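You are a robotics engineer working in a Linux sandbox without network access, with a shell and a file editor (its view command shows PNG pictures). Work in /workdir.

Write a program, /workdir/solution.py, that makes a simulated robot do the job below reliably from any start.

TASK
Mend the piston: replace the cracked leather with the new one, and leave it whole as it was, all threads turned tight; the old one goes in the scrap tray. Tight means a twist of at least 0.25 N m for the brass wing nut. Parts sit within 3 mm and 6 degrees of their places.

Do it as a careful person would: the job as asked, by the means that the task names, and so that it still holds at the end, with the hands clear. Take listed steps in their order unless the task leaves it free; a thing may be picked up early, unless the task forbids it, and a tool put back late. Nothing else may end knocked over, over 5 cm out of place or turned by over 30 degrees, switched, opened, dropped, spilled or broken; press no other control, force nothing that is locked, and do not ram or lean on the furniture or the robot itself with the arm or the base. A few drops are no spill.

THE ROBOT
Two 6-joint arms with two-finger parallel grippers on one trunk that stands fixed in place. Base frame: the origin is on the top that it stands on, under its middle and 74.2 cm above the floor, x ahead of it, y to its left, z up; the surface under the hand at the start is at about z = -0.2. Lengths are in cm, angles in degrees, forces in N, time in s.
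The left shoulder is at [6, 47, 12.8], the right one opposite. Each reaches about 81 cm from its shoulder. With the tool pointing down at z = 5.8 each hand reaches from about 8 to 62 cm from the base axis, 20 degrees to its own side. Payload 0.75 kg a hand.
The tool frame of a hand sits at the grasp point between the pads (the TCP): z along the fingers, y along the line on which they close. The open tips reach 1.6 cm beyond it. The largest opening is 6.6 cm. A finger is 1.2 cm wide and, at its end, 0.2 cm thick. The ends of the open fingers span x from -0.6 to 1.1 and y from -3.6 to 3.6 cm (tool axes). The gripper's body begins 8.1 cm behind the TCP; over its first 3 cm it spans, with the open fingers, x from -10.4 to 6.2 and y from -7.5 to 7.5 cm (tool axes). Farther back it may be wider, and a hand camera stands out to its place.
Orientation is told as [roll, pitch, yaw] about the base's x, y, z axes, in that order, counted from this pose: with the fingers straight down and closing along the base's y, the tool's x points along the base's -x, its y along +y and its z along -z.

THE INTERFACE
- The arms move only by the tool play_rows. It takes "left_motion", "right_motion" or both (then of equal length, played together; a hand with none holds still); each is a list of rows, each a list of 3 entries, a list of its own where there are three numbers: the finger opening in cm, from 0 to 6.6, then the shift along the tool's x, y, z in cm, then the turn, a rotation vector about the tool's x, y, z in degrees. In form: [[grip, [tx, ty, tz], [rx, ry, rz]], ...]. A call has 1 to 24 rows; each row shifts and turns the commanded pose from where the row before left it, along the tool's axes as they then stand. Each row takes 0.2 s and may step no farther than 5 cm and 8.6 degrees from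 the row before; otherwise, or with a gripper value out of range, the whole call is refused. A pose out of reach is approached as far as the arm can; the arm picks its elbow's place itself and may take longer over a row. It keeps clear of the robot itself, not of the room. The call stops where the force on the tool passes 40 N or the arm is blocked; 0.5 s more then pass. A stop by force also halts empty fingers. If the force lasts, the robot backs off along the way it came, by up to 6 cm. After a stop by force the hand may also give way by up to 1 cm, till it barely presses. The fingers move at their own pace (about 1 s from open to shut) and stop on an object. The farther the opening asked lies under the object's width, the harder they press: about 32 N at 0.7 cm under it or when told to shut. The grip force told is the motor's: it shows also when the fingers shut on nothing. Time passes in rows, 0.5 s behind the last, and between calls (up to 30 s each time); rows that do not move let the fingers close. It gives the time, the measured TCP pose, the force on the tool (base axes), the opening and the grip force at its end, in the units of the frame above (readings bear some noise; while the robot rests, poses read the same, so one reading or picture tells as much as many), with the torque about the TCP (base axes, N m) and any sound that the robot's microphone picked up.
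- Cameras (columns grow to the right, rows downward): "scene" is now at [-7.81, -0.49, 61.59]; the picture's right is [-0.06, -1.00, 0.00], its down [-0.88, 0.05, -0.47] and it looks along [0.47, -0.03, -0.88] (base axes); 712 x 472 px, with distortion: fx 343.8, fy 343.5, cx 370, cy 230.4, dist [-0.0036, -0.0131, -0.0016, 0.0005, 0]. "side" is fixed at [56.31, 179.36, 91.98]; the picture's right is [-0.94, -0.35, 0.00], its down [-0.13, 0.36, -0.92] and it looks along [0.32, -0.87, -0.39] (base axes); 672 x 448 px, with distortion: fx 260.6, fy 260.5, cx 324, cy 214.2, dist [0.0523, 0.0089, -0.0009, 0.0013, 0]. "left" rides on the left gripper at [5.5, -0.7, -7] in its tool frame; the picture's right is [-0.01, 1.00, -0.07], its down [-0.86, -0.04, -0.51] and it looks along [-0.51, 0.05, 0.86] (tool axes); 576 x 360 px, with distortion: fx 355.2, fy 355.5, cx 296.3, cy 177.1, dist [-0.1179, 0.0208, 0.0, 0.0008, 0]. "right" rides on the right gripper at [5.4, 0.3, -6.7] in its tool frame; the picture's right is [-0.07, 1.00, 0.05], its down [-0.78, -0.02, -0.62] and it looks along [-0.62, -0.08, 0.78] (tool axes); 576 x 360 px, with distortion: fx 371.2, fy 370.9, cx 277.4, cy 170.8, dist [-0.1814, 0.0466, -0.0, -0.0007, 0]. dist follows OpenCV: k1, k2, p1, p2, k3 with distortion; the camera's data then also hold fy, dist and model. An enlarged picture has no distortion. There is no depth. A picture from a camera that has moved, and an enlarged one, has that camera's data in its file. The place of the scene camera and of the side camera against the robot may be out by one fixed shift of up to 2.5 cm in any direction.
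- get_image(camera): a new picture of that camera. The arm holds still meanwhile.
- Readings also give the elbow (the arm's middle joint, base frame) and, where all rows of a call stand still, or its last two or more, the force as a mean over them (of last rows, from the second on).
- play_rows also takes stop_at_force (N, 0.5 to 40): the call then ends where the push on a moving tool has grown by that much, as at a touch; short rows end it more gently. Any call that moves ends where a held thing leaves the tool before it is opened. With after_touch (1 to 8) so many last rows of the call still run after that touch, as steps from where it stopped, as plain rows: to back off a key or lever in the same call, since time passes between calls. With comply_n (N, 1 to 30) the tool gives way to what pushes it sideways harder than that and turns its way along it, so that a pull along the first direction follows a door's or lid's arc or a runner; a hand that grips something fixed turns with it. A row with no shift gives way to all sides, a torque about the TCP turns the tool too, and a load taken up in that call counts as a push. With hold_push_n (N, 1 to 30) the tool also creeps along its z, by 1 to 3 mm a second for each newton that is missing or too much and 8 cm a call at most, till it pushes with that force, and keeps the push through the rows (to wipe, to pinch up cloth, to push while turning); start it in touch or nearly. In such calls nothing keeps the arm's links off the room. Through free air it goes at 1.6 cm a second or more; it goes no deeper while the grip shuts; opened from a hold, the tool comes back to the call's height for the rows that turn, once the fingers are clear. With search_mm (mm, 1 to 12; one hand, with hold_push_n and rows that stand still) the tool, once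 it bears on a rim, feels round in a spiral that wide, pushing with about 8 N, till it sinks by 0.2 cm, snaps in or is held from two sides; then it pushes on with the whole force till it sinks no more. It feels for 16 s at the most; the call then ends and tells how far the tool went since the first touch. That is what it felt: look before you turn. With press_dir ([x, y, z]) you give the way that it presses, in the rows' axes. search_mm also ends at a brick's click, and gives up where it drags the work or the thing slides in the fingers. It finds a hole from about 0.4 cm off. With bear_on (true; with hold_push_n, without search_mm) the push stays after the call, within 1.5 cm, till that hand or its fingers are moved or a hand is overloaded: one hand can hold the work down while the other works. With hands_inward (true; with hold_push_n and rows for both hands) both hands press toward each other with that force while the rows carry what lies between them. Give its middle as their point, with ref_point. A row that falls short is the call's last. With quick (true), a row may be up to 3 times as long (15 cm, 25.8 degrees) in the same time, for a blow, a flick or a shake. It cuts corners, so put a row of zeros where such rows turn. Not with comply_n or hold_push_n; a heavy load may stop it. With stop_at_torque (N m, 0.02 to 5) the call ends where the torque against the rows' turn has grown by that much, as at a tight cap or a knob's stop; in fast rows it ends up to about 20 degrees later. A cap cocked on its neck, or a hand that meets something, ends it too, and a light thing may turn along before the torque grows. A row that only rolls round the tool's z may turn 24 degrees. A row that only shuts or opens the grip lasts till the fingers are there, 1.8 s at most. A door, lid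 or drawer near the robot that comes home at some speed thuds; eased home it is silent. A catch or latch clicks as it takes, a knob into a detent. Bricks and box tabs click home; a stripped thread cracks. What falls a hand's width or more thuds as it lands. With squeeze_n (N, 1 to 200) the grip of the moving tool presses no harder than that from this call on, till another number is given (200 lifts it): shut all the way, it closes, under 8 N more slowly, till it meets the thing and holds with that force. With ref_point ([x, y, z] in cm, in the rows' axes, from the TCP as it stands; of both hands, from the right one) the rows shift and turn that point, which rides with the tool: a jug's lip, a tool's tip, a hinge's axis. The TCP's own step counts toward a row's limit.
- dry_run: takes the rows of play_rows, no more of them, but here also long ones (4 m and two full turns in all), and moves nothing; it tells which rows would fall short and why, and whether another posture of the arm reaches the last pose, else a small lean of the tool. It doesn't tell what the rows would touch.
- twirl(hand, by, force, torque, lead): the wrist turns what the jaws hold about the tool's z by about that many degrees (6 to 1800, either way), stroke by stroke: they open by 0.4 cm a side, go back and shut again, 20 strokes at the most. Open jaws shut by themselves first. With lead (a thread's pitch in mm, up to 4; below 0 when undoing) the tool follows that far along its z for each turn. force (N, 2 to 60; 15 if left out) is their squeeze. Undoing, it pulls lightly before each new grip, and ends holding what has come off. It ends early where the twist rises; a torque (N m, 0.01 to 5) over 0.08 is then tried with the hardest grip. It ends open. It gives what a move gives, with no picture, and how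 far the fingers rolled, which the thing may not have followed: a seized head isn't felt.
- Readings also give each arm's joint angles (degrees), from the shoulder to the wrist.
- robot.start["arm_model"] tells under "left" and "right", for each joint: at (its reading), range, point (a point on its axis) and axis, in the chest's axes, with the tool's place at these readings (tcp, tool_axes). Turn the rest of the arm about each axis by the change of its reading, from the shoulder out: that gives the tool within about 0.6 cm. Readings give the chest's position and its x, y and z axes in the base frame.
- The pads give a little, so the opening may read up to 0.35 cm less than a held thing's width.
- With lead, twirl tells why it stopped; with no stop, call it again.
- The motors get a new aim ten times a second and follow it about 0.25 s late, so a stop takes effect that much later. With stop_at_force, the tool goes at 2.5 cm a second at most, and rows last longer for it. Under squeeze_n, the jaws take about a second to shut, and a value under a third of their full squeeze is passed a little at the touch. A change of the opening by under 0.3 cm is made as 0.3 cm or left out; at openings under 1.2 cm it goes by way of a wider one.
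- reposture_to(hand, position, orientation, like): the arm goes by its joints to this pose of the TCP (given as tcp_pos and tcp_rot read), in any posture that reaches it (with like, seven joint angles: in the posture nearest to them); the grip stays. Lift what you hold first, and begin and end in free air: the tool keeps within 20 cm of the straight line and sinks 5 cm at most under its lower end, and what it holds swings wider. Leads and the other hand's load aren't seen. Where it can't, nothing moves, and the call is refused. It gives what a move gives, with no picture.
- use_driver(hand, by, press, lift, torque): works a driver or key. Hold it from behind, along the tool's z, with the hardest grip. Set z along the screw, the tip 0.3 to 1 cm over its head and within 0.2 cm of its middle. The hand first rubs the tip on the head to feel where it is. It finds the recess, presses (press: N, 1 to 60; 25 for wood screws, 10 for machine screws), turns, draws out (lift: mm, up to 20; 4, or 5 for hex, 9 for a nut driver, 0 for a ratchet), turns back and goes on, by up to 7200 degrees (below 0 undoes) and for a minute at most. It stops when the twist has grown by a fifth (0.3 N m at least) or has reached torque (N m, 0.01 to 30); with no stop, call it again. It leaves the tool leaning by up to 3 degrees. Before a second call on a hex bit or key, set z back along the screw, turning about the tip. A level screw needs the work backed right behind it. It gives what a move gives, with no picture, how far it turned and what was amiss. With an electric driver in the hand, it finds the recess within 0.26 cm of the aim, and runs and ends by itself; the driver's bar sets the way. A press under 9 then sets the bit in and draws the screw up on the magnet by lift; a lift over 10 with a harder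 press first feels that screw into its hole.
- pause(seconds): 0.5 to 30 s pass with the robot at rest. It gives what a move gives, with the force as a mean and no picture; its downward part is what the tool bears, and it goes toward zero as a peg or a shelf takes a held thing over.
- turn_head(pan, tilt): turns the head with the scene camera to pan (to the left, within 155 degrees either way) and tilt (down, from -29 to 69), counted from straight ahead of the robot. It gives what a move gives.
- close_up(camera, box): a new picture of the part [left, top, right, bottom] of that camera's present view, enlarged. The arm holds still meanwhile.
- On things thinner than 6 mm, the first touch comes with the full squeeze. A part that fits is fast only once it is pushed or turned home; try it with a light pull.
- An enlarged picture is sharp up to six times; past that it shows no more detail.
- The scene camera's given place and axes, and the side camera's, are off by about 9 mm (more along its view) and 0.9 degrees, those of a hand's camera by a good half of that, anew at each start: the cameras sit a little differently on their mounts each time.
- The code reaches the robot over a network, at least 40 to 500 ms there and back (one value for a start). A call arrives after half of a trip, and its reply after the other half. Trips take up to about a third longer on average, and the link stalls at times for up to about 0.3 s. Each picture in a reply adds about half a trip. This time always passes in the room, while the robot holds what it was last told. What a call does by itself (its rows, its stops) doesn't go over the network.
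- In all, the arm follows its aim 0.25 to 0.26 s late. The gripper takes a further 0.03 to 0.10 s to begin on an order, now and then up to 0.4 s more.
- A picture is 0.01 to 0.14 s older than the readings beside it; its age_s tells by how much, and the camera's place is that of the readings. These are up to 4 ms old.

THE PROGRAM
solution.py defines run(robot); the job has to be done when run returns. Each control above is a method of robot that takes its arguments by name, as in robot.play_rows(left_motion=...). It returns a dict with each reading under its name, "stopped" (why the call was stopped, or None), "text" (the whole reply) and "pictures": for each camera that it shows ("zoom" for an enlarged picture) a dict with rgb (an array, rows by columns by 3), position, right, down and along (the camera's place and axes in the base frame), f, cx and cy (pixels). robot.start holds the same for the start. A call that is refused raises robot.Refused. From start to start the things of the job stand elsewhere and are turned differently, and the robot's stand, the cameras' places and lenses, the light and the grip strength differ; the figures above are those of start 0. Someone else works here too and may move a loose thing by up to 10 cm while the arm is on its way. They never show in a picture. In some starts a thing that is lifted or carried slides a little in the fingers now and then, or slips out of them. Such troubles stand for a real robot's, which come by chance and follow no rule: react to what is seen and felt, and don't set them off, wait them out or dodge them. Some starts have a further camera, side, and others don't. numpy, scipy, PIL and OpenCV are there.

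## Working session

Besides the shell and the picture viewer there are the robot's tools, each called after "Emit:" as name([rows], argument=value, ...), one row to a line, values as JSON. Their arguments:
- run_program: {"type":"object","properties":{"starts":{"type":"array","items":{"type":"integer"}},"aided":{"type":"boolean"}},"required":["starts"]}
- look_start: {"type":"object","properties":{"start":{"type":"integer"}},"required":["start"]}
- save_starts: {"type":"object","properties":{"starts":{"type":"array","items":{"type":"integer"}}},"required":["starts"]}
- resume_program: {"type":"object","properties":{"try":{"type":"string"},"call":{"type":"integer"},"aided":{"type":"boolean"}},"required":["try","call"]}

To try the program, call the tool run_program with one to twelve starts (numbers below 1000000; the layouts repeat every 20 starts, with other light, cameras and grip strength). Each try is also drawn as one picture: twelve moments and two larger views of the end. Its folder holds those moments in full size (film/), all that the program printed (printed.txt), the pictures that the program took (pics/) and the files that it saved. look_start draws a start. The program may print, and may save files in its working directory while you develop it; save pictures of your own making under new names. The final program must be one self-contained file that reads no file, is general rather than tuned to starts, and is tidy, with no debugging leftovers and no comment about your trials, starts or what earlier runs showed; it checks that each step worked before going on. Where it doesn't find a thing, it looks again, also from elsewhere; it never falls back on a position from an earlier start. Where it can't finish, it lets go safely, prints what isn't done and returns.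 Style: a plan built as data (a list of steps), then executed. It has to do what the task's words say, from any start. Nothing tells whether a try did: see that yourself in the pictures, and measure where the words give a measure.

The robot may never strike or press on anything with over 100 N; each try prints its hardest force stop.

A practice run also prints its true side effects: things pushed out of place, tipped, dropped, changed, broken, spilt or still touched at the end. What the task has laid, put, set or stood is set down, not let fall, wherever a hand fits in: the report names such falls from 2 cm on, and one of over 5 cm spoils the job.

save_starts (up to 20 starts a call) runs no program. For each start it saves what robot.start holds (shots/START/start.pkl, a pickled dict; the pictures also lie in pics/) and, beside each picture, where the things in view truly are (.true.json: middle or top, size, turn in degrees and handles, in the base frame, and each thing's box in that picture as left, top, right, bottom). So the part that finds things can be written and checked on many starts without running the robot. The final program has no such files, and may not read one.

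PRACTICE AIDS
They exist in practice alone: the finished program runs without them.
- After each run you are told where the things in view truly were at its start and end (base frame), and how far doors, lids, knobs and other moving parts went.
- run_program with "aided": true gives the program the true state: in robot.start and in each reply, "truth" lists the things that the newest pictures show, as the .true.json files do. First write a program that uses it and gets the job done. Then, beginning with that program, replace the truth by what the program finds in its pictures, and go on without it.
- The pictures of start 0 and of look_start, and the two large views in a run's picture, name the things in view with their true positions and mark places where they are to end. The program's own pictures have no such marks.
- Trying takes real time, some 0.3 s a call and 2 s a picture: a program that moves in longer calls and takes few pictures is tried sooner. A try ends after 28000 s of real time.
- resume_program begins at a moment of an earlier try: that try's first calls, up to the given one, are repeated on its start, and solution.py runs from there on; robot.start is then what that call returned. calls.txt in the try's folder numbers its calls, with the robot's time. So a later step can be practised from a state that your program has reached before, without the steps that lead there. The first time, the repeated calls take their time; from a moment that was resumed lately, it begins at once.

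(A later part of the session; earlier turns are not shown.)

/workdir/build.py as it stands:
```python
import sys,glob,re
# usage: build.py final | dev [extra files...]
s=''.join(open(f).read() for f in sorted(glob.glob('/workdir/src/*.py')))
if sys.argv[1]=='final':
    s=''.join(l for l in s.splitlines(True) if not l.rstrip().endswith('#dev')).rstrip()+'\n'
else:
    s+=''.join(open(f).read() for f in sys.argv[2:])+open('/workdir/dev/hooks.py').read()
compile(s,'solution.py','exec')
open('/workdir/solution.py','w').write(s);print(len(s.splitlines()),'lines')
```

```bash
cd /workdir && cat src/g_eyes.py src/h_nut.py
```

```text
# ---------------------------------------------------------------- eyes

SEEN = 0.3    # the support from which a picture confirms a thing where it is expected
FOUND = 0.42  # the support that it takes anywhere else
SURE = 0.6    # the support at which a search ends at once
CELL = 0.25
TABLE_MAP = lattice(np.arange(-5, 75, CELL), np.arange(-50, 50, CELL), [0]).reshape(320, 400, 3)
GREEN, YELLOW = (-0.7, 1, -0.3), (0.5, 0.5, -1)


class Eyes:
    """Finds and measures things with the head's camera and those of the hands."""

    def __init__(self, robot, bench, hands):
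        self.robot, self.bench, self.hands = robot, bench, hands
        self.correction = np.eye(4)  # of the place that the head's camera is said to have
        self.wide = None
        self.rods = {}  # the piston's pose as each arm saw it last from close by

    # The head's camera.

    def overview(self):
        self.wide = View(self.robot.get_image(camera="scene")["pictures"]["scene"], self.correction)
        self.find_leaflet(self.wide)
        self.wide.cover([self.bench.standing["leaflet"]])
        return self.wide

    def zoom(self, point, reach):
        """An enlarged picture of what lies within reach of the point."""
        size = np.array([self.wide.width, self.wide.height])
        local = apply(inverse(self.correction @ self.wide.told), point)
        half = size * min(reach * self.wide.focal[1] / local[2] / size[1], 0.5)
        middle = np.clip(self.wide.project(local), half, size - half)
        reply = self.robot.close_up(camera="scene", box=np.r_[middle - half, middle + half].round().tolist())
        return View(reply["pictures"]["zoom"], self.correction)

    def patches(self, view, colour, across):
        """The places where a patch of that width has most more of the colour than the table has."""
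        points = TABLE_MAP + self.bench.table * UP
        pixels = view.pixels(points + UP)
        tint = view.sample(view.tone, pixels) @ colour
        excess = np.clip(tint - np.median(tint[view.shows(pixels)]), 0, 0.5) * view.shows(pixels)
        score = ndimage.gaussian_filter(excess, across / 3 / CELL)
        for _ in range(3):
            point = points[np.unravel_index(score.argmax(), score.shape)]
            score[norm(points - point, axis=2) < across] = 0
            yield point

    def find_leaflet(self, view):
        """The leaflet's foot is the longest straight step from table to white."""
        steps = []
        for turn in range(-50, 51, 2):
            points = TABLE_MAP @ rot_z(turn).T + self.bench.table * UP
            blue = view.sample(view.tone, view.pixels(points))[..., 2]
            step = np.clip(ndimage.minimum_filter1d(blue, 3, 0)[4:] - blue[:-4], 0, 0.35)
            step = ndimage.uniform_filter1d(step, int(45 / CELL), 1, mode="constant")
            steps.append((step.max(), pose(points[2:][np.unravel_index(step.argmax(), step.shape)], rot_z(turn))))
        trace("leaflet", max(steps, key=first)[0], max(steps, key=first)[1][:3, 3], bearing(max(steps, key=first)[1][:3, 0]))  #dev
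        self.bench.standing["leaflet"] = LEAFLET, max(steps, key=first)[1]

    def find_tray(self, view):
        for point in self.patches(view, YELLOW, 10):
            guesses = [twisted(pose(point), [0, 0, 0, 0, 0, turn, long, wide, 0])
                       for turn, long, wide in product(range(0, 180, 6), (-0.06, 0.06), (-0.06, 0.06))]
            support, place = locate(view, [(tray_walls(*TRAY_SIZE), np.eye(4))], guesses,
                                    [0.5, 0.5, 0.05, 0.1, 0.1, 4, 0.06, 0.06, 0.06], 14)
            trace("tray", support, place[:3, 3], bearing(place[:3, 0]), TRAY_SIZE * norm(place[:3, :3], axis=0))  #dev
            if support > SEEN:
                self.bench.standing["tray"] = tray_walls(*TRAY_SIZE * norm(place[:3, :3], axis=0)), rigid(place)
                return
        raise Trouble("the scrap tray is not in sight")

    def find_piston(self):
        bench = self.bench
        for pan, tilt in ((0, 62), (30, 55), (-30, 55), (0, 40)):
            self.robot.turn_head(pan=pan, tilt=tilt)
            for point in self.patches(self.overview(), GREEN, 8):
                view = self.zoom(point + 7 * UP, 12)
                guesses = [scaled(pose(point, rot_z(turn)), size)
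                           for turn, size in product(range(0, 180, 8), (0.9, 0.97, 1.04, 1.11))]
                support, foot = locate(view, moved(inverse(bench.level(0)), bench.piston_shape()), guesses,
                                       [1, 1, 2, 1, 1, 4], 90)
                trace("piston", support, foot[:3, 3], bearing(foot[:3, 0]), norm(foot[:3, 0]))  #dev
                if support > SEEN:
                    eye = view.frame[:3, 3]
                    farther = eye[2] / (eye[2] - foot[2, 3])
                    bench.size = farther * norm(foot[:3, 0])
                    foot = pose(eye + farther * (foot[:3, 3] - eye), rot_z(bearing(foot[:3, 0])))
                    bench.piston = foot @ inverse(bench.level(0))
                    return
        raise Trouble("the piston is not in sight")

    def align_head(self):
        """Corrects the place of the head's camera by the piston, which the hands have measured."""
        bench = self.bench
        view = self.zoom((bench.piston @ bench.level(7))[:3, 3], 10)
        guesses = [shifted(bench.piston, rise * UP) for rise in (-2, 0, 2)]
        support, seen = locate(view, bench.piston_shape(), guesses, [1, 1, 1.5, 0.7, 0.7, 0.7], 110)
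        trace("head", support, twist_between(bench.piston, seen))  #dev
        if support < SEEN:
            raise Trouble("the head's camera does not show the piston")
        self.correction = bench.piston @ inverse(seen) @ self.correction

    # The hands' cameras.

    def calibrate(self):
        """Looks at the piston with both hands, and solves for its place and size and the joints' offsets."""
        bench, hands, sights = self.bench, self.hands, []
        guess, foot = bench.piston, bench.foot
        spread = np.r_[np.tile([1.3, 1, 1, 3, 3, 2.5], 2), 1.5, 1.5, 1.5, 1, 0.05]

        def unpack(values):
            values = values * spread
            return (dict(zip(hands.arms, values[:12].reshape(2, 6))),
                    twisted(guess, [*values[12:15], 0, 0, values[15]]), 1 + values[16])

        def misfit(values):
            offsets, piston, size = unpack(values)
            found = [arm.tool_at(joints, offsets[arm]) @ arm.camera @ pose(size * seen[:3, 3], seen[:3, :3])
                     for arm, joints, seen in sights]
            return np.concatenate([values] + [twist_between(piston, each) * [20, 20, 12, 4, 4, 3] for each in found])

        values = np.zeros(len(spread))
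        for arm in reversed(hands.nearest_first(foot)):
            hands.use(arm)
            count = 0
            for viewpoint in ((10, 25, 0, 0), (10, 13, 20, 35), (5, 20, 0, -35),
                              (14, 22, 10, 20), (12, 18, 10, -20), (8, 28, 0, 30)):
                view = hands.look_at(foot, *viewpoint) if count < 3 else None
                if view is None:
                    continue
                guesses = [bench.piston] if count else [
                    twisted(bench.piston, [0, 0, rise, *tilt, 0])
                    for rise in (-2, 0, 2) for tilt in ((0, 0), (4, 0), (-4, 0), (0, 4), (0, -4))]
                support, found = locate(view, bench.piston_shape(), guesses, [1, 1, 1, 4, 4, 4], 40 if count else 90)
                if support > 0.45:
                    count += 1
                    seen = inverse(view.frame) @ found
                    sights.append((arm, arm.joints, pose(seen[:3, 3] / bench.size, seen[:3, :3])))
                    values = least_squares(misfit, values, loss="soft_l1", f_scale=3).x
                    offsets, bench.piston, bench.size = unpack(values)
                    for each in hands.arms:
                        each.offsets = offsets[each]
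                trace("calib", support, values * spread, bench.size, "res", abs(misfit(values)[16:]).max())  #dev
            if count < 2:
                raise Trouble(f"the {arm.name} hand's camera does not show the piston")
        bench.nut = bench.level(NUT.seat)

    def see_rod(self, view):
        """The piston's pose as this arm, in its present posture, sees it."""
        bench, hands = self.bench, self.hands
        screens = moved(bench.piston @ bench.nut, bench.shape(NUT)) if NUT in bench.stack else []
        if hands.held:
            screens = moved(hands.arm.tool @ hands.hold, bench.shape(hands.held))
        shape = bench.piston_shape(without=NUT)
        _, counts = view.support(*(moved(inverse(view.frame), bodies) for bodies in (moved(bench.piston, shape), screens)))
        if counts.sum() > 110:
            support, rod = locate(view, shape, [bench.piston], [0.08, 0.08, 0.08, 0.15, 0.15, 0.3], 12, screens)
            trace("  rod", support, counts.sum(), twist_between(bench.piston, rod))  #dev
            if support < SEEN:
                raise Trouble("the piston is not in sight")
            self.rods[hands.arm] = rod
        return self.rods.get(hands.arm, bench.piston)

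    def see_on_rod(self, view, rod, part):
        """The support for the part being on its seat; the nut may be anywhere on its thread, and is measured."""
        bench = self.bench
        if part is not NUT:
            seat, screens = rod @ bench.level(part.seat), moved(rod, bench.piston_shape(without=part))
            guesses = [seat @ pose(axes=rot_z(turn)) for turn in part.turns]
            support, place = locate(view, bench.shape(part), guesses, [0.1, 0.1, 0.15, 1.5, 1.5, 5], 0, screens)
            trace("  on rod", part.name, support, twist_between(seat, place))  #dev
            return support * (norm((place - seat)[:3, 3] / [0.3, 0.3, 0.5]) < 1)
        anywhere = [shifted(bench.level(NUT.seat), gap * UP) @ pose(axes=rot_z(turn))
                    for gap, turn in product((0, 0.3, 0.6, 0.9, 1.2), range(0, 180, 8))]
        for guesses in ([bench.nut], anywhere):
            support, place = locate(view, bench.shape(NUT), [rod @ guess for guess in guesses],
                                    [0.02, 0.02, 0.2, 0.3, 0.3, 10], 0)
            trace("  nut", support, (inverse(rod @ bench.level(NUT.seat)) @ place)[2, 3], bearing((inverse(rod) @ place)[:3, 0]), [(truth_of(NUT.name) or {}).get(k) for k in ("foot_top_z", "yaw", "tilt")])  #dev
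            if support > FOUND:
                bench.nut = on_axis(inverse(rod) @ place)
                return support
        return 0.0

    def see_hold(self, view):
        """Measures how the held part sits in the fingers. It may have slid, and rubber is a little squashed."""
        hands, part = self.hands, self.hands.held
        hands.check_grip()
        squash = 0.06 if part is VALVE else 0.001
        pads = hands.arm.tool @ pose(PAD)
        hold = twisted(shifted(hands.hold, -PAD), [0, 0, 0, 0, 0, 0, 0, -squash, 0])
        fits = []
        for slides, tilts in (((0, 0.2), [0]), ((-0.3, 0, 0.3, 0.6), range(-30, 31, 6))):
            guesses = [twisted(pads, [0, 0, slide, 0, tilt, 0]) @ hold for slide, tilt in product(slides, tilts)]
            fits.append(locate(view, self.bench.shape(part), guesses, [0.15, 0.15, 0.1, 2, 2, 4, 0.001, squash, 0.001], 8 * len(slides)))
            support, place = max(fits, key=first)
            if support > 0.55:
                break
        trace("  hold", support, twist_between(hands.arm.tool @ hands.hold, rigid(place)), norm(place[:3, 1]), "tips in part", apply(inverse(place) @ hands.arm.tool, PAD), "tilt", angle_between(place[:3, 2], UP), (truth_of(part.name) or {}).get("tilt"), len(fits))  #dev
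        if support < SEEN:
            raise Trouble(f"the {part.name} is not seen in the fingers")
        hands.hold = inverse(hands.arm.tool) @ rigid(place)

    def see_clinging(self, view, part):
        """Whether the part hangs under the held one, as it sat on the rod."""
        bench, hands = self.bench, self.hands
        held = hands.arm.tool @ hands.hold
        under = held @ pose((part.seat - hands.held.seat) * bench.size * UP)
        support, _ = locate(view, bench.shape(part), [under], [0.05, 0.05, 0.05, 0.5, 0.5, 0.5], 0,
                            moved(held, bench.shape(hands.held)))
        trace("  clinging", support, (truth_of(part.name) or {}).get("centre"))  #dev
        return support > FOUND

    def see_lying(self, part):
        """Measures the place of a loose part from the hand over it; tells whether it lies as was thought."""
        thought = self.bench.lying[part]
        support, place = self.match(self.hands.arm.look(), part, [thought[:3, 3]], 80)
        trace("  lying", part.name, support, (place - thought)[:3, 3], place[2, 3] - self.bench.table, "tilt", angle_between(place[:3, 2], UP), (truth_of(part.name) or {}).get("tilt"))  #dev
        if support < FOUND:
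            raise Trouble(f"the {part.name} is not where it was")
        self.bench.lying[part] = place
        return norm((place - thought)[:2, 3]) < 1 and angle_between(place[:3, 2], thought[:3, 2]) < 8

    # Searching.

    def match(self, view, part, points, reach):
        """How the part lies within reach pixels of one of the points: (support, pose)."""
        for _ in LEATHERS:  # these have one shape, so their shade has to tell them apart
            support, place = self.match_shape(view, part, points, reach)
            if part not in LEATHERS or self.is_dark(view, place) == (part is OLD_LEATHER):
                return support, place
            view.cover([self.bench.hull(part, place)])
        return 0.0, place

    def match_shape(self, view, part, points, reach):
        bench, fits = self.bench, []
        for tilt, spin in [(0, 0)] + (part.other_faces if part in bench.any_face else []):
            resting = bench.resting(part, tilt, spin)
            shape = moved(resting, bench.shape(part))
            turns, rock = (range(0, 360, 15), 4) if tilt % 180 else (part.turns, 0.5)
            guesses = [pose(bench.ground(point), rot_z(turn)) for point, turn in product(points, turns)]
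            support, place = locate(view, shape, guesses, [0.5, 0.5, 0.15, rock, rock, 8], reach)
            bodies = moved(inverse(view.frame) @ place, shape)
            evidence = (support - SEEN - 0.08 * (tilt > 0)) * view.support(bodies)[1].sum()
            fits.append((evidence, SEEN + evidence / max(len(visible_edges(bodies)[0]), 1), place @ resting))
        if len(fits) > 1: trace("    faces", part.name, [(round(a), round(float(b), 2)) for a, b, c in fits], (truth_of(part.name) or {}).get("tilt"))  #dev
        return max(fits, key=first)[1:]

    @staticmethod
    def is_dark(view, place):
        """Whether the leather at the place is far darker than what lies round it."""
        middle, circle = apply(place, 0.8 * UP), heading(np.arange(0.0, 360, 10))[None]
        inside, around = (np.median(view.sample(view.rgb, view.pixels(middle + circle @ axes.T))[..., 0])
                          for axes in (1.5 * place[:3, :3], 4 * view.frame[:3, :3]))
        trace("    shade", inside, around, inside / max(around, 1))  #dev
        return inside < 0.58 * around

    def search(self, view, part, middle, reach):
        """The best match for the part on the table round the middle: (support, pose)."""
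        view.cover(self.bench.obstacles(ignore=part))
        spacing = norm(middle - view.frame[:3, 3]) / 6
        steps = np.arange(-round(reach / spacing), round(reach / spacing) + 1) * spacing
        found = self.match(view, part, middle + lattice(steps, steps, [0]), int(view.focal[0] / 9))  #dev
        trace("  search", part.name, found[0], found[1][:3, 3], (truth_of(part.name) or {}).get("centre"), "tilt", angle_between(found[1][:3, 2], UP)); return found  #dev
        return self.match(view, part, middle + lattice(steps, steps, [0]), int(view.focal[0] / 9))

    def search_by_head(self, part, near):
        yield self.search(self.zoom(near, 14), part, near, 14)
        for middle in sorted(lattice((0, 22, 44), (-20, 20), [self.bench.table]), key=lambda point: norm(point - near)):
            yield self.search(self.zoom(middle, 15), part, middle, 22)

    def search_by_hand(self, part, near):
        bench, hands = self.bench, self.hands
        for middle in (near, bench.foot + [9, 0, 0], bench.tray_floor, bench.table * UP):
            for arm in hands.nearest_first(middle):
                hands.use(arm)
                view = hands.look_at(middle, 13, 20)
                if view is not None:
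                    yield self.search(view, part, middle, 18)

    def find(self, part):
        """Looks for a loose part: on the rod, where it was, all over the table, and from the hands."""
        bench, hands = self.bench, self.hands
        known = bench.lying.pop(part, None)
        near, on_rod, best = bench.foot if known is None else known[:3, 3], 0.0, (0.0, None)
        if known is None and all(part.seat > other.seat for other in bench.stack):
            on_rod = self.see_on_rod(self.zoom(bench.piston[:3, 3], 8), bench.piston, part)
        for searches in [self.search_by_head] + [self.search_by_hand] * (hands.held is None):
            if max(on_rod, best[0]) < FOUND:
                for found in searches(part, bench.ground(near)):
                    best = max(best, found, key=first)
                    if best[0] > SURE:
                        break
                hands.park()
        if best[0] > FOUND:
            bench.lying[part] = best[1]
        elif on_rod > SEEN:
            bench.stack.append(part)

    def review(self):
        """Looks where the tray and all loose parts are."""
        self.hands.park()
        self.find_tray(self.overview())
        for part in PARTS:
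            if part not in self.bench.stack and part is not self.hands.held:
                self.find(part)


# ---------------------------------------------------------------- the wing nut

THREAD_PITCH = 0.15
FLAT = 22.5   # the hub has flats that lie at this angle to the wings
TIGHT = 0.43  # N m as read at the wrist: the 0.25 asked for, the joint's friction and a margin


class NutTurner:
    """Turns the wing nut by its hub, half a turn at a stroke. Angles count anticlockwise from above."""

    def __init__(self, robot, bench, hands, eyes):
        self.robot, self.bench, self.hands, self.eyes = robot, bench, hands, eyes
        self.rod = None

    def azimuth(self, way):
        """The hand's azimuth at the start of a stroke that way: on flats of the hub, behind the wings."""
        nut = self.bench.piston @ self.bench.nut
        start = bearing(nut[:3, 3] - self.hands.arm.shoulder) - 60 * way
        return start + wrap(bearing(nut[:3, 0]) + FLAT * way - start, 180)

    def at_hub(self, azimuth):
        axes = swing(UP, self.rod[:3, 2]) @ tool_axes(azimuth)
        return tips_at(apply(self.rod @ self.bench.nut, NUT.grip.height * UP) + 0.2 * axes[:, 0], axes)

    def approach(self, way):
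        hands = self.hands
        hands.use(hands.nearest_first(self.bench.piston[:3, 3])[0])
        self.rod = self.bench.piston
        hands.travel(shifted(self.at_hub(self.azimuth(way)), UP))

    def measure(self):
        view = self.hands.arm.look()
        self.rod = self.eyes.see_rod(view)
        if self.eyes.see_on_rod(view, self.rod, NUT) < FOUND:
            self.bench.stack.remove(NUT)
            raise Trouble("the wing nut is not seen on the rod")

    def grip(self, way):
        arm = self.hands.arm
        self.measure()
        goal = self.at_hub(self.azimuth(way))
        if norm(twist_between(arm.tool, goal) / [0.4, 0.4, 0.4, 3, 3, 3]) > 1:
            arm.follow(arm.sweep(arm.joints, arm.joints_for(goal)))
        arm.settle(goal, across=0.17, upright=0.17)
        self.hands.close_on(NUT, NUT.grip, self.rod @ self.bench.nut)

    def turn(self, angle, step, push=0.0, **options):
        """Turns the gripped nut; tells whether it went all the way."""
        arm, stopped = self.hands.arm, False
        start, spin = inverse(self.rod) @ arm.tool, arm.joints[5]
        path = [arm.joints_for(self.rod @ shifted(screwed(share * angle), -push * UP) @ start)
                for share in eased(abs(angle) / step)]
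        try:
            arm.follow(path, free=False, quick=step > 8, **options)
        except Halted:
            stopped = True
        self.bench.nut = self.bench.nut @ screwed(spin - arm.joints[5])
        self.hands.state("turned", self.rod)  #dev
        return not stopped

    def stroke(self, way, step, **options):
        return self.turn(self.hands.arm.joints[5] + 90 * way, step, **options)

    def swing_back(self, way):
        arm = self.hands.arm
        self.hands.release()
        end = self.azimuth(way)
        angle = arm.joints[5] - arm.joints_for(self.at_hub(end))[5]
        arm.follow([arm.joints_for(self.at_hub(end - (1 - share) * angle)) for share in eased(9)], quick=True)

    def lift_off(self):
        """Pulls lightly, and lifts the nut clear if it comes; tells whether it did."""
        hands, start = self.hands, self.hands.arm.tool
        if not hands.gripping(0.17) or hands.arm.feel_to(shifted(start, 0.4 * UP), 0.3) > 0.26:
            hands.state("held", self.rod)  #dev
            return False
        hands.state("comes", self.rod)  #dev
        return hands.arm.feel_to(shifted(start, (2.4 - self.bench.nut_gap) * UP), 0.3) < 0.5 and hands.gripping()

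    def unscrew(self):
        """Ends with the nut in the hand, over the rod."""
        self.approach(1)
        for _ in range(26):
            self.grip(1)
            if self.bench.nut_gap < 0.2:
                self.stroke(1, 8)
            else:
                self.stroke(1, 20, stop_at_torque=0.25)
            if self.bench.nut_gap > 0.7 and self.lift_off():
                return self.bench.stack.remove(NUT)
            self.swing_back(1)
        raise Trouble("the wing nut does not come off")

    def catch_thread(self, rod):
        """With the held nut resting on the rod's tip: gives it its first half turn under a light push."""
        self.rod = rod
        self.bench.nut = on_axis(inverse(rod) @ self.hands.arm.tool @ self.hands.hold)
        self.bench.stack.append(NUT)
        if self.hands.lean < 4:
            self.stroke(-1, 8, push=0.25, stop_at_torque=0.15)
        self.hands.release()
        self.hands.arm.rise(1)

    def torque_up(self):
        """Turns on in small steps while it reads the torque; tells whether the nut became tight."""
        arm = self.hands.arm
        start, spin, nut = inverse(self.rod) @ arm.tool, arm.joints[5], self.bench.nut
        for angle in np.arange(3.0, 46, 2.5):
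            arm.follow([arm.joints_for(self.rod @ screwed(-angle) @ start)], free=False)
            at_once = arm.torque
            arm.note(self.robot.pause(seconds=0.5))
            self.bench.nut = nut @ screwed(spin - arm.joints[5])
            trace("tight", angle, arm.joints[5], at_once, arm.torque, arm.width, (truth_of(NUT.name) or {}).get("yaw"))  #dev
            if (at_once + arm.torque) / 2 >= TIGHT:
                return True
            if angle > 18 and arm.torque < 0.15:
                break
        return False

    def screw_down(self):
        self.approach(-1)
        for count in range(26):
            self.grip(-1)
            gap = self.bench.nut_gap
            if 0.25 < gap < 0.7:
                ran = self.stroke(-1, 20, stop_at_torque=0.2)
            else:
                ran = self.stroke(-1, 8, push=0.1 * (gap > 0.5), stop_at_torque=0.12)
            if not ran and gap < 0.3 and self.torque_up():
                self.hands.release()
                return self.measure()
            if gap > 0.6 and (count > 10 or not ran and self.hands.arm.torque > 0.2):
                self.hands.release()
                self.unscrew()
                break
            self.swing_back(-1)
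        raise Trouble("the wing nut does not run down its thread")


def screwed(angle):
    return pose(THREAD_PITCH * angle / 360 * UP, rot_z(angle))
```

```bash
cd /workdir && cat src/i_job.py; cat dev/hooks.py; cat tmp/sum.sh
```

```text
# ---------------------------------------------------------------- the job

# Where, one after another, a part is tried on the rod's tip.
ASIDE = np.vstack([np.zeros((2, 3)), 0.12 * heading([0.0, 180, 90, 270]), 0.2 * heading([45.0, 225, 135, 315])])


class Job:
    """The steps of the repair. Each begins from wherever its part is, so it can be tried again."""

    def __init__(self, robot):
        self.robot = robot
        self.bench = Bench()
        self.hands = Hands(robot, self.bench)
        self.eyes = Eyes(robot, self.bench, self.hands)
        self.turner = NutTurner(robot, self.bench, self.hands, self.eyes)

    # Taking.

    def take(self, part, *stations):
        """Takes the part, with a grasp that also serves at the stations."""
        if part is NUT and part in self.bench.stack:
            self.turner.unscrew()
        elif part in self.bench.stack:
            self.take_off_rod(part, *stations)
        elif part in self.bench.lying:
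            self.pick_up(part, *stations)
        elif part is not self.hands.held:
            raise Trouble(f"the {part.name} is nowhere in sight")

    def take_off_rod(self, part, *stations):
        bench, hands = self.bench, self.hands
        low, high = bench.over_rod(part)
        axes = hands.choose_grasp(part, (low, high), *stations)
        hands.travel(tips_at(high, axes))
        rod = self.eyes.see_rod(hands.arm.look())
        bench.stack.remove(part)
        hands.reach_for(part, part.grip, rod @ bench.level(part.seat), axes)
        short = hands.arm.feel_to(shifted(hands.arm.tool, norm(high - low) * rod[:3, 2]), 0.5, 25)
        hands.state("lifted", rod)  #dev
        hands.check_grip()
        if short > 0.8:
            raise Trouble(f"the {part.name} sticks on the rod")

    def pick_up(self, part, *stations):
        bench, hands = self.bench, self.hands
        for _ in range(8):
            place = bench.lying[part]
            if place[2, 2] < 0.8:
                self.tip_over(part)
                continue
            low, high = bench.over_place(part, place[:3, 3])
            flats = bearing(place[:3, 0]) + np.array([-FLAT, FLAT, 180 - FLAT, 180 + FLAT])
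            axes = hands.choose_grasp(part, (low, high), *stations, azimuths=flats if part is NUT else None)
            hands.travel(tips_at(high, axes))
            if self.eyes.see_lying(part):
                self.lift(part, part.grip, axes)
                return bench.any_face.discard(part)
        raise Trouble(f"the {part.name} does not come to lie upright")

    def lift(self, part, section, axes, deeper=0.0):
        hands = self.hands
        hands.reach_for(part, section, self.bench.lying[part], axes, deeper)
        del self.bench.lying[part]
        hands.arm.rise(4)
        hands.check_grip()

    def tip_over(self, part):
        """Tips a part that lies on another face toward upright, and lets it settle on a free spot."""
        bench, hands = self.bench, self.hands
        place = bench.lying[part]
        middle, facing = apply(place, part.widest.height * bench.size * UP), np.array([bearing(place[:3, 2])])
        tilt = angle_between(place[:3, 2], UP)
        # Each way: the hand's lean before and after, and its azimuths. Without room to lean it only shifts the part.
        if tilt > 145:
            deeper, ways = 0, [(-42, 64, None), (0, 0, None)]
        else:
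            deeper = min((middle - bench.ground(middle))[2] - 0.1, 1)
            ways = [(min(100 - tilt, 0), 62, facing), (max(tilt - 90, 0), -50, facing + 180)]
        for (before, after, azimuths), arm in product(ways, hands.nearest_first(middle)):
            cost, azimuth = hands.best_azimuth(arm, before, part, middle, middle + 4 * UP, azimuths)
            if cost < 50:
                break
        else:
            raise Trouble(f"no hand can get at the {part.name}")
        trace("  tip", arm.name, before, after, azimuth - bearing(middle - arm.shoulder), cost)  #dev
        hands.use(arm)
        arm.opening, axes = OPEN, tool_axes(azimuth, before)
        hands.travel(tips_at(middle - 4.5 * axes[:, 2], axes))
        if self.eyes.see_lying(part):
            self.lift(part, part.widest, axes, deeper)
            spot = self.free_spot(part, after)
            _, azimuth = hands.best_azimuth(arm, after, part, *bench.over_place(part, spot))
            goal = tips_at(spot, tool_axes(azimuth, after))
            goal = shifted(goal, (bench.table - apply(goal, hands.outside())[:, 2].min()) * UP)
            hands.travel(shifted(goal, 3 * UP))
            self.lower(part, goal)
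            hands.park()
            self.eyes.find(part)

    # Putting.

    def free_spot(self, part, lean):
        """A bare place on the table, with room round it, for the held part."""
        bench, hands = self.bench, self.hands
        obstacles, choices = bench.obstacles(), []
        for point in lattice(np.arange(5.0, 45, 1.5), np.arange(-33.0, 34, 1.5), [bench.table]):
            away = norm((point - hands.arm.shoulder)[:2]) - 20 * np.sin(np.radians(lean))
            if 21 < away < 46 and norm(point - bench.tray_floor) > 8:
                room = clearance(point[None] + 0.5 * UP, obstacles) - part.radius
                from_rod = norm(point - bench.foot)
                crowding = max(6 - room, 0) ** 2 + 0.3 * max(14 - min(from_rod, norm(point)), 0) ** 2
                choices.append((crowding + 0.1 * from_rod + 0.1 * max(25 - away, 0) ** 2, point))
        best = (np.inf, None)
        for cost, point in sorted(choices, key=first):
            if cost + 2 < best[0]:
                cost += hands.best_azimuth(hands.arm, lean, part, *bench.over_place(part, point))[0]
                best = min(best, (cost, point), key=first)
        if best[1] is None:
            raise Trouble(f"there is no free spot for the {part.name}")
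        return best[1]

    def hover(self, point):
        """Carries the held part over the point; gives the hand's azimuth and a picture from there."""
        hands = self.hands
        _, azimuth = hands.best_azimuth(hands.arm, hands.lean, hands.held, *self.bench.over_place(hands.held, point))
        hands.travel(hands.carrying(pose(point + 4 * UP), azimuth))
        hands.check_grip()
        view = hands.arm.look()
        with suppress(Trouble):  # it can be set down by feel alone
            self.eyes.see_hold(view)
        return azimuth, view

    def peel_off(self, leather):
        """Where the leather clings to the held part, presses its edge on the table till it lies flat."""
        bench, hands = self.bench, self.hands
        spot = self.free_spot(hands.held, hands.lean)
        for tilt, force in ((14, 16), (-12, 28), (12, 36), (-12, 36)):
            azimuth, view = self.hover(spot)
            if not self.eyes.see_clinging(view, leather):
                return
            bench.stack.clear()
            bench.lying[leather] = pose(spot)
            height = 0.4 + hands.held.radius * np.sin(np.radians(abs(tilt)))
            goal = pose(spot + height * UP, rot(tilt * heading(azimuth))) @ hands.carrying(np.eye(4), azimuth)
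            hands.arm.follow(hands.arm.line(shifted(goal, 1.5 * UP)))
            hands.arm.feel_to(shifted(goal, -(force - 12) / 5 * UP), force=force)
            hands.state("peeled")  #dev
            hands.arm.rise(3)
        raise Trouble(f"the {leather.name} clings to the {hands.held.name}")

    def set_down(self, part, point):
        azimuth, _ = self.hover(point)
        self.lower(part, self.hands.carrying(pose(point - 0.35 * UP), azimuth))
        self.eyes.see_lying(part)

    def lower(self, part, goal):
        """Lowers the tool to the goal, at which the part stands, and leaves the part there."""
        hands, arm = self.hands, self.hands.arm
        short = arm.feel_to(goal, 0.5, 12)
        hands.state(f"down {short:.2f}")  #dev
        hands.check_grip()
        if short > 1.0:
            raise Trouble(f"something is in the way of the {part.name}")
        place = arm.tool @ hands.hold
        self.bench.lying[part] = pose(place[:3, 3], rot_z(bearing(place[:3, 0])))
        hands.release(arm.width + 1.2)
        arm.rise(4)
        arm.opening = OPEN

    def thread_on(self, part, azimuth, depths):
        """Lowers the held part by these depths onto the rod's tip; where the tip misses its
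        hole, it tries again a little to the side. Gives the piston's pose."""
        bench, hands, arm = self.bench, self.hands, self.hands.arm
        hands.travel(hands.carrying(bench.piston @ bench.level(ROD_TOP + 0.8), azimuth))
        for aside in ASIDE @ rot_z(azimuth).T:
            view = arm.look()
            self.eyes.see_hold(view)
            rod = self.eyes.see_rod(view)
            on_tip = shifted(hands.carrying(rod @ bench.level(ROD_TOP), azimuth), aside)
            arm.settle(shifted(on_tip, 0.55 * UP), across=0.07, upright=0.25)
            for depth in depths:
                short = arm.feel_to(shifted(on_tip, -depth * UP), 0.2, 25)
                hands.state(f"enter {depth} {short:.2f} {((inverse(rod) @ arm.tool @ hands.hold)[:3, 3] @ rot_z(azimuth - bearing(rod[:3, 0])))[:2]}", rod)  #dev
                if short > 0.4:
                    break
            else:
                return rod
            arm.follow(arm.line(shifted(on_tip, 0.8 * UP)))
        raise Trouble(f"the {part.name} does not go onto the rod")

    # The steps.

    def clear_view(self):
        for self.hands.arm in self.hands.arms:
            self.hands.arm.look()
            self.hands.arm.reset_aim()
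            self.hands.park()

    def find_piston(self):
        self.hands.park()
        self.eyes.find_piston()
        self.eyes.calibrate()
        self.hands.park()
        self.eyes.align_head()

    def find_spare(self):
        self.eyes.review()
        if NEW_LEATHER not in self.bench.lying:
            raise Trouble("the new leather is nowhere in sight")

    def lay_aside(self, part):
        if part not in self.bench.lying:
            self.take(part)
            self.set_down(part, self.free_spot(part, self.hands.lean))

    def take_out_of(self, part, leather):
        self.take(part)
        self.peel_off(leather)
        self.lay_aside(part)

    def scrap(self, part):
        if not self.in_tray(part):
            self.take(part, self.bench.over_place(part, self.bench.tray_floor))
            self.set_down(part, self.bench.tray_floor)
            if not self.in_tray(part):
                raise Trouble(f"the {part.name} is not in the tray")

    def in_tray(self, part):
        if part in self.bench.lying:
            self.hands.park()
            self.eyes.find_tray(self.eyes.overview())
            self.eyes.find(part)
        return part in self.bench.lying and self.bench.in_tray(self.bench.lying[part][:3, 3])

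    def mount(self, part):
        bench, hands = self.bench, self.hands
        if part in bench.stack:
            return
        self.take(part, bench.over_rod(part))
        as_it_was = bearing(bench.piston[:3, 0]) + bearing(hands.hold[1]) - 90
        _, azimuth = hands.best_azimuth(hands.arm, hands.lean, part, *bench.over_rod(part),
                                        as_it_was + np.arange(0, 360, part.period) if part.period else None)
        rod = self.thread_on(part, azimuth, (0.6, 1.2))
        seated, clear = (hands.carrying(rod @ bench.level(height), azimuth) for height in (part.seat - 0.3, ROD_TOP + 1))
        short = hands.arm.feel_to(seated, 0.5)
        hands.state(f"seated {short:.2f}", rod)  #dev
        if short > 0.8:
            raise Trouble(f"the {part.name} sticks on the rod")
        hands.release()
        hands.arm.follow(hands.arm.line(clear))
        view = hands.arm.look()
        bench.stack.append(part)
        if self.eyes.see_on_rod(view, self.eyes.see_rod(view), part) < SEEN:
            bench.stack.remove(part)
            raise Trouble(f"the {part.name} is not seen on its seat")

    def fasten(self, nut):
        if nut not in self.bench.stack:
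            self.take(nut, self.bench.over_rod(nut))
            azimuth = bearing(self.bench.piston[:3, 3] - self.hands.arm.shoulder) + 90 * (self.hands.lean < 4)
            self.turner.catch_thread(self.thread_on(nut, azimuth, [0.6]))
        self.turner.screw_down()

    def withdraw(self):
        self.hands.park()

    # When a step fails.

    def back_off(self):
        """Brings the hand up into free air, with its part if that is loose and still well held."""
        bench, hands, arm = self.bench, self.hands, self.hands.arm
        part, tips = hands.held, apply(arm.tool, PAD)
        at_rod = norm((tips - bench.piston[:3, 3])[:2]) < 5
        if part is None or part in bench.stack or not hands.gripping():
            hands.release(max(arm.width + 1.2, arm.opening))
            if part:
                bench.any_face.add(part)
            if part and not at_rod:
                bench.lying[part] = pose([*tips[:2], bench.table])
        top = bench.over_rod(FOLLOWER)[1][2] if at_rod else bench.table + 4
        if tips[2] < top - 0.3:
            arm.feel_to(shifted(arm.tool, (top - tips[2]) * UP), 0.5, 25)
        if hands.held is None:
            arm.grip(OPEN)

    def attempt(self, step):
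        """Does the step, taking stock and trying again where it fails; tells whether it is done."""
        for count in range(ATTEMPTS):
            try:
                if count and "tray" in self.bench.standing:
                    self.back_off()
                    self.eyes.review()
                if count > 1 and self.hands.held:  # for a fresh grip
                    self.lay_aside(self.hands.held)
                step.action(self, *step.parts)
                return True
            except (Trouble, self.robot.Refused) as trouble:
                trace("TROUBLE", trouble)  #dev
                print(f"{step.title}: {trouble}")
        return False

    def give_up(self):
        """Lets go safely and withdraws, as far as that is possible."""
        with suppress(Trouble, self.robot.Refused):
            if self.hands.held:
                self.back_off()
            if self.hands.held:
                self.lay_aside(self.hands.held)
        with suppress(Trouble, self.robot.Refused):
            self.hands.park()


@dataclass(frozen=True)
class Step:
    title: str
    action: object
    parts: tuple = ()


ATTEMPTS = 5
PLAN = [
    Step("clear the view", Job.clear_view),
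    Step("find and measure the piston", Job.find_piston),
    Step("find the tray and the new leather", Job.find_spare),
    *(Step(f"take off the {part.name}", Job.lay_aside, (part,)) for part in (NUT, SPACER, GUARD, VALVE)),
    Step("take off the brass follower", Job.take_out_of, (FOLLOWER, OLD_LEATHER)),
    Step("put the cracked leather in the tray", Job.scrap, (OLD_LEATHER,)),
    *(Step(f"put on the {part.name}", Job.mount, (part,)) for part in (NEW_LEATHER, FOLLOWER, VALVE, GUARD, SPACER)),
    Step("screw the wing nut on tight", Job.fasten, (NUT,)),
    Step("check that the cracked leather is still in the tray", Job.scrap, (OLD_LEATHER,)),
    Step("take the hands away", Job.withdraw),
]


def run(robot):
    job = Job(robot)
    for index, step in enumerate(PLAN):
        if step_hook(job, step.action, step.parts): continue  #dev
        if not job.attempt(step):
            job.give_up()
            print("Not done: " + "; ".join(left.title for left in PLAN[index:]))
            return
    print("The piston is mended.")

# ======================= dev hooks
import pickle, sys, time, traceback, os
np.set_printoptions(precision=2, suppress=True, linewidth=220)
_OUT = None; _LOG = []; _N = [0]; _DIR = '.'
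def trace(*a):
    print(f"[{len(_LOG)-1}]", *[round(float(x), 3) if isinstance(x, (float, np.floating)) else x for x in a], file=_OUT or sys.stdout, flush=True)
def snap(view, bodies, screens=(), label=''):
    k = 2
    im = cv2.resize(view.rgb, None, fx=k, fy=k, interpolation=cv2.INTER_CUBIC)
    im = cv2.LUT(im, (255 * (np.arange(256) / 255.) ** 0.7).astype(np.uint8))
    if bodies:
        _, o, px, n = view.outline(bodies, screens)
        for p, i in zip(px, o): cv2.circle(im, tuple(np.round(((p + .5) * k - .5) * 16).astype(int)), 14, [(255, 0, 255), (0, 255, 255), (0, 0, 255)][i % 3], -1, cv2.LINE_AA, 4)
    _N[0] += 1
    cv2.putText(im, f"{len(_LOG)-1} {label if isinstance(label, str) else round(float(label), 2)}", (8, 36), 0, 1.3, (255, 255, 0), 3)
    cv2.imwrite(f"{_DIR}/s{len(_LOG)-1:04d}_{_N[0]:03d}.jpg", im[..., ::-1], [1, 85])
class Recorder:
    def __init__(s, robot):
        s.r = robot; s.start = robot.start; s.Refused = robot.Refused; _LOG.append(('start', {}, robot.start))
    def __getattr__(s, n):
        def call(**k):
            try: r = getattr(s.r, n)(**k)
            except s.Refused as e:
                _LOG.append((n, k, {'refused': str(e)})); trace('REFUSED', n, e); raise
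            _LOG.append((n, k, r))
            if r.get('stopped'): trace('STOPPED', n, r['stopped'])
            odd = {q: r[q] for q in r if not q.startswith(('left_', 'right_', 'chest', 'head', 'taken', 'left joints', 'right joints', 'stopped')) and 'times;' not in q and q not in ('stopped', 'text', 'clock', 'pictures', 'truth')}
            if odd: trace('NOTE', n, odd)
            return r
        return call
def truth_of(name):
    for n, k, r in _LOG[::-1]:
        for o in r.get('truth') or []:
            if o['name'] == name and 'centre' in o: return o
def last(key):
    for n, k, r in _LOG[::-1]:
        if key in r: return r[key]
import io, base64
_K = [0]
def _named():
    return {n: o for n, o in globals().items() if isinstance(o, Part) or n in ('Section', 'HEAD_POST', 'ARM_BASE', 'Arm', 'Bench', 'Hands', 'Prism', 'Lathe', 'NutTurner', 'View', 'Job', 'Eyes')}
def step_hook(job, action, parts):
    _K[0] += 1; N = {**_named(), 'robot': job.robot, 'job': job}; back = {id(o): n for n, o in N.items()}
    R = globals().get('_RESUME')
    if R and _K[0] < R[0]: return True
    if R and _K[0] == R[0]:
        class U(pickle.Unpickler):
            def persistent_load(s, n): return N.get(n)
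        job.__dict__.update(U(io.BytesIO(base64.b64decode(R[1]))).load())
    class P(pickle.Pickler):
        def persistent_id(s, o): return 'none' if isinstance(o, np.ndarray) and o.size > 1e5 else back.get(id(o))
    trace("STEP", _K[0], getattr(action, '__name__', action), *[p.name for p in parts], last("clock"))
    P(open(f'{_DIR}/state_{_K[0]}.pkl', 'wb')).dump(job.__dict__)
_run = run
def run(robot):
    global _OUT
    _OUT = open(_DIR + '/out.txt', 'w'); t = time.process_time()
    try: _run(Recorder(robot))
    except SystemExit: pass
    except Exception: trace(traceback.format_exc()); print(traceback.format_exc()[-250:])
    finally:
        trace('END calls', len(_LOG), 'pics', sum(len(r.get('pictures', ())) for n, k, r in _LOG), 'clock', last('clock'), 'cpu', time.process_time() - t)
        if _DIR == '.': pickle.dump(_LOG, open('log.pkl', 'wb'))
#!/bin/bash
# sum.sh RUNPREFIX : one block per start
for d in $(ls -dv /workdir/runs/$1_start*); do echo "== $(basename $d) $(tail -1 $d/out.txt | cut -d' ' -f3-) settles>7: $(grep -cE 'settle (8|9|10|11) ' $d/out.txt) enters: $(grep -c 'enter 0.6' $d/out.txt) tight: $(grep ' tight ' $d/out.txt | tail -1 | cut -d' ' -f3,5,6)"
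grep -E 'TROUBLE|off path|REFUSED|Error|NOTE|blocked|passed' $d/out.txt | sed 's/; the commanded.*//' | cut -c1-140 | head -${2:-10}; done
```

```bash
cd /workdir && python build.py dev
```

```text
1932 lines
```

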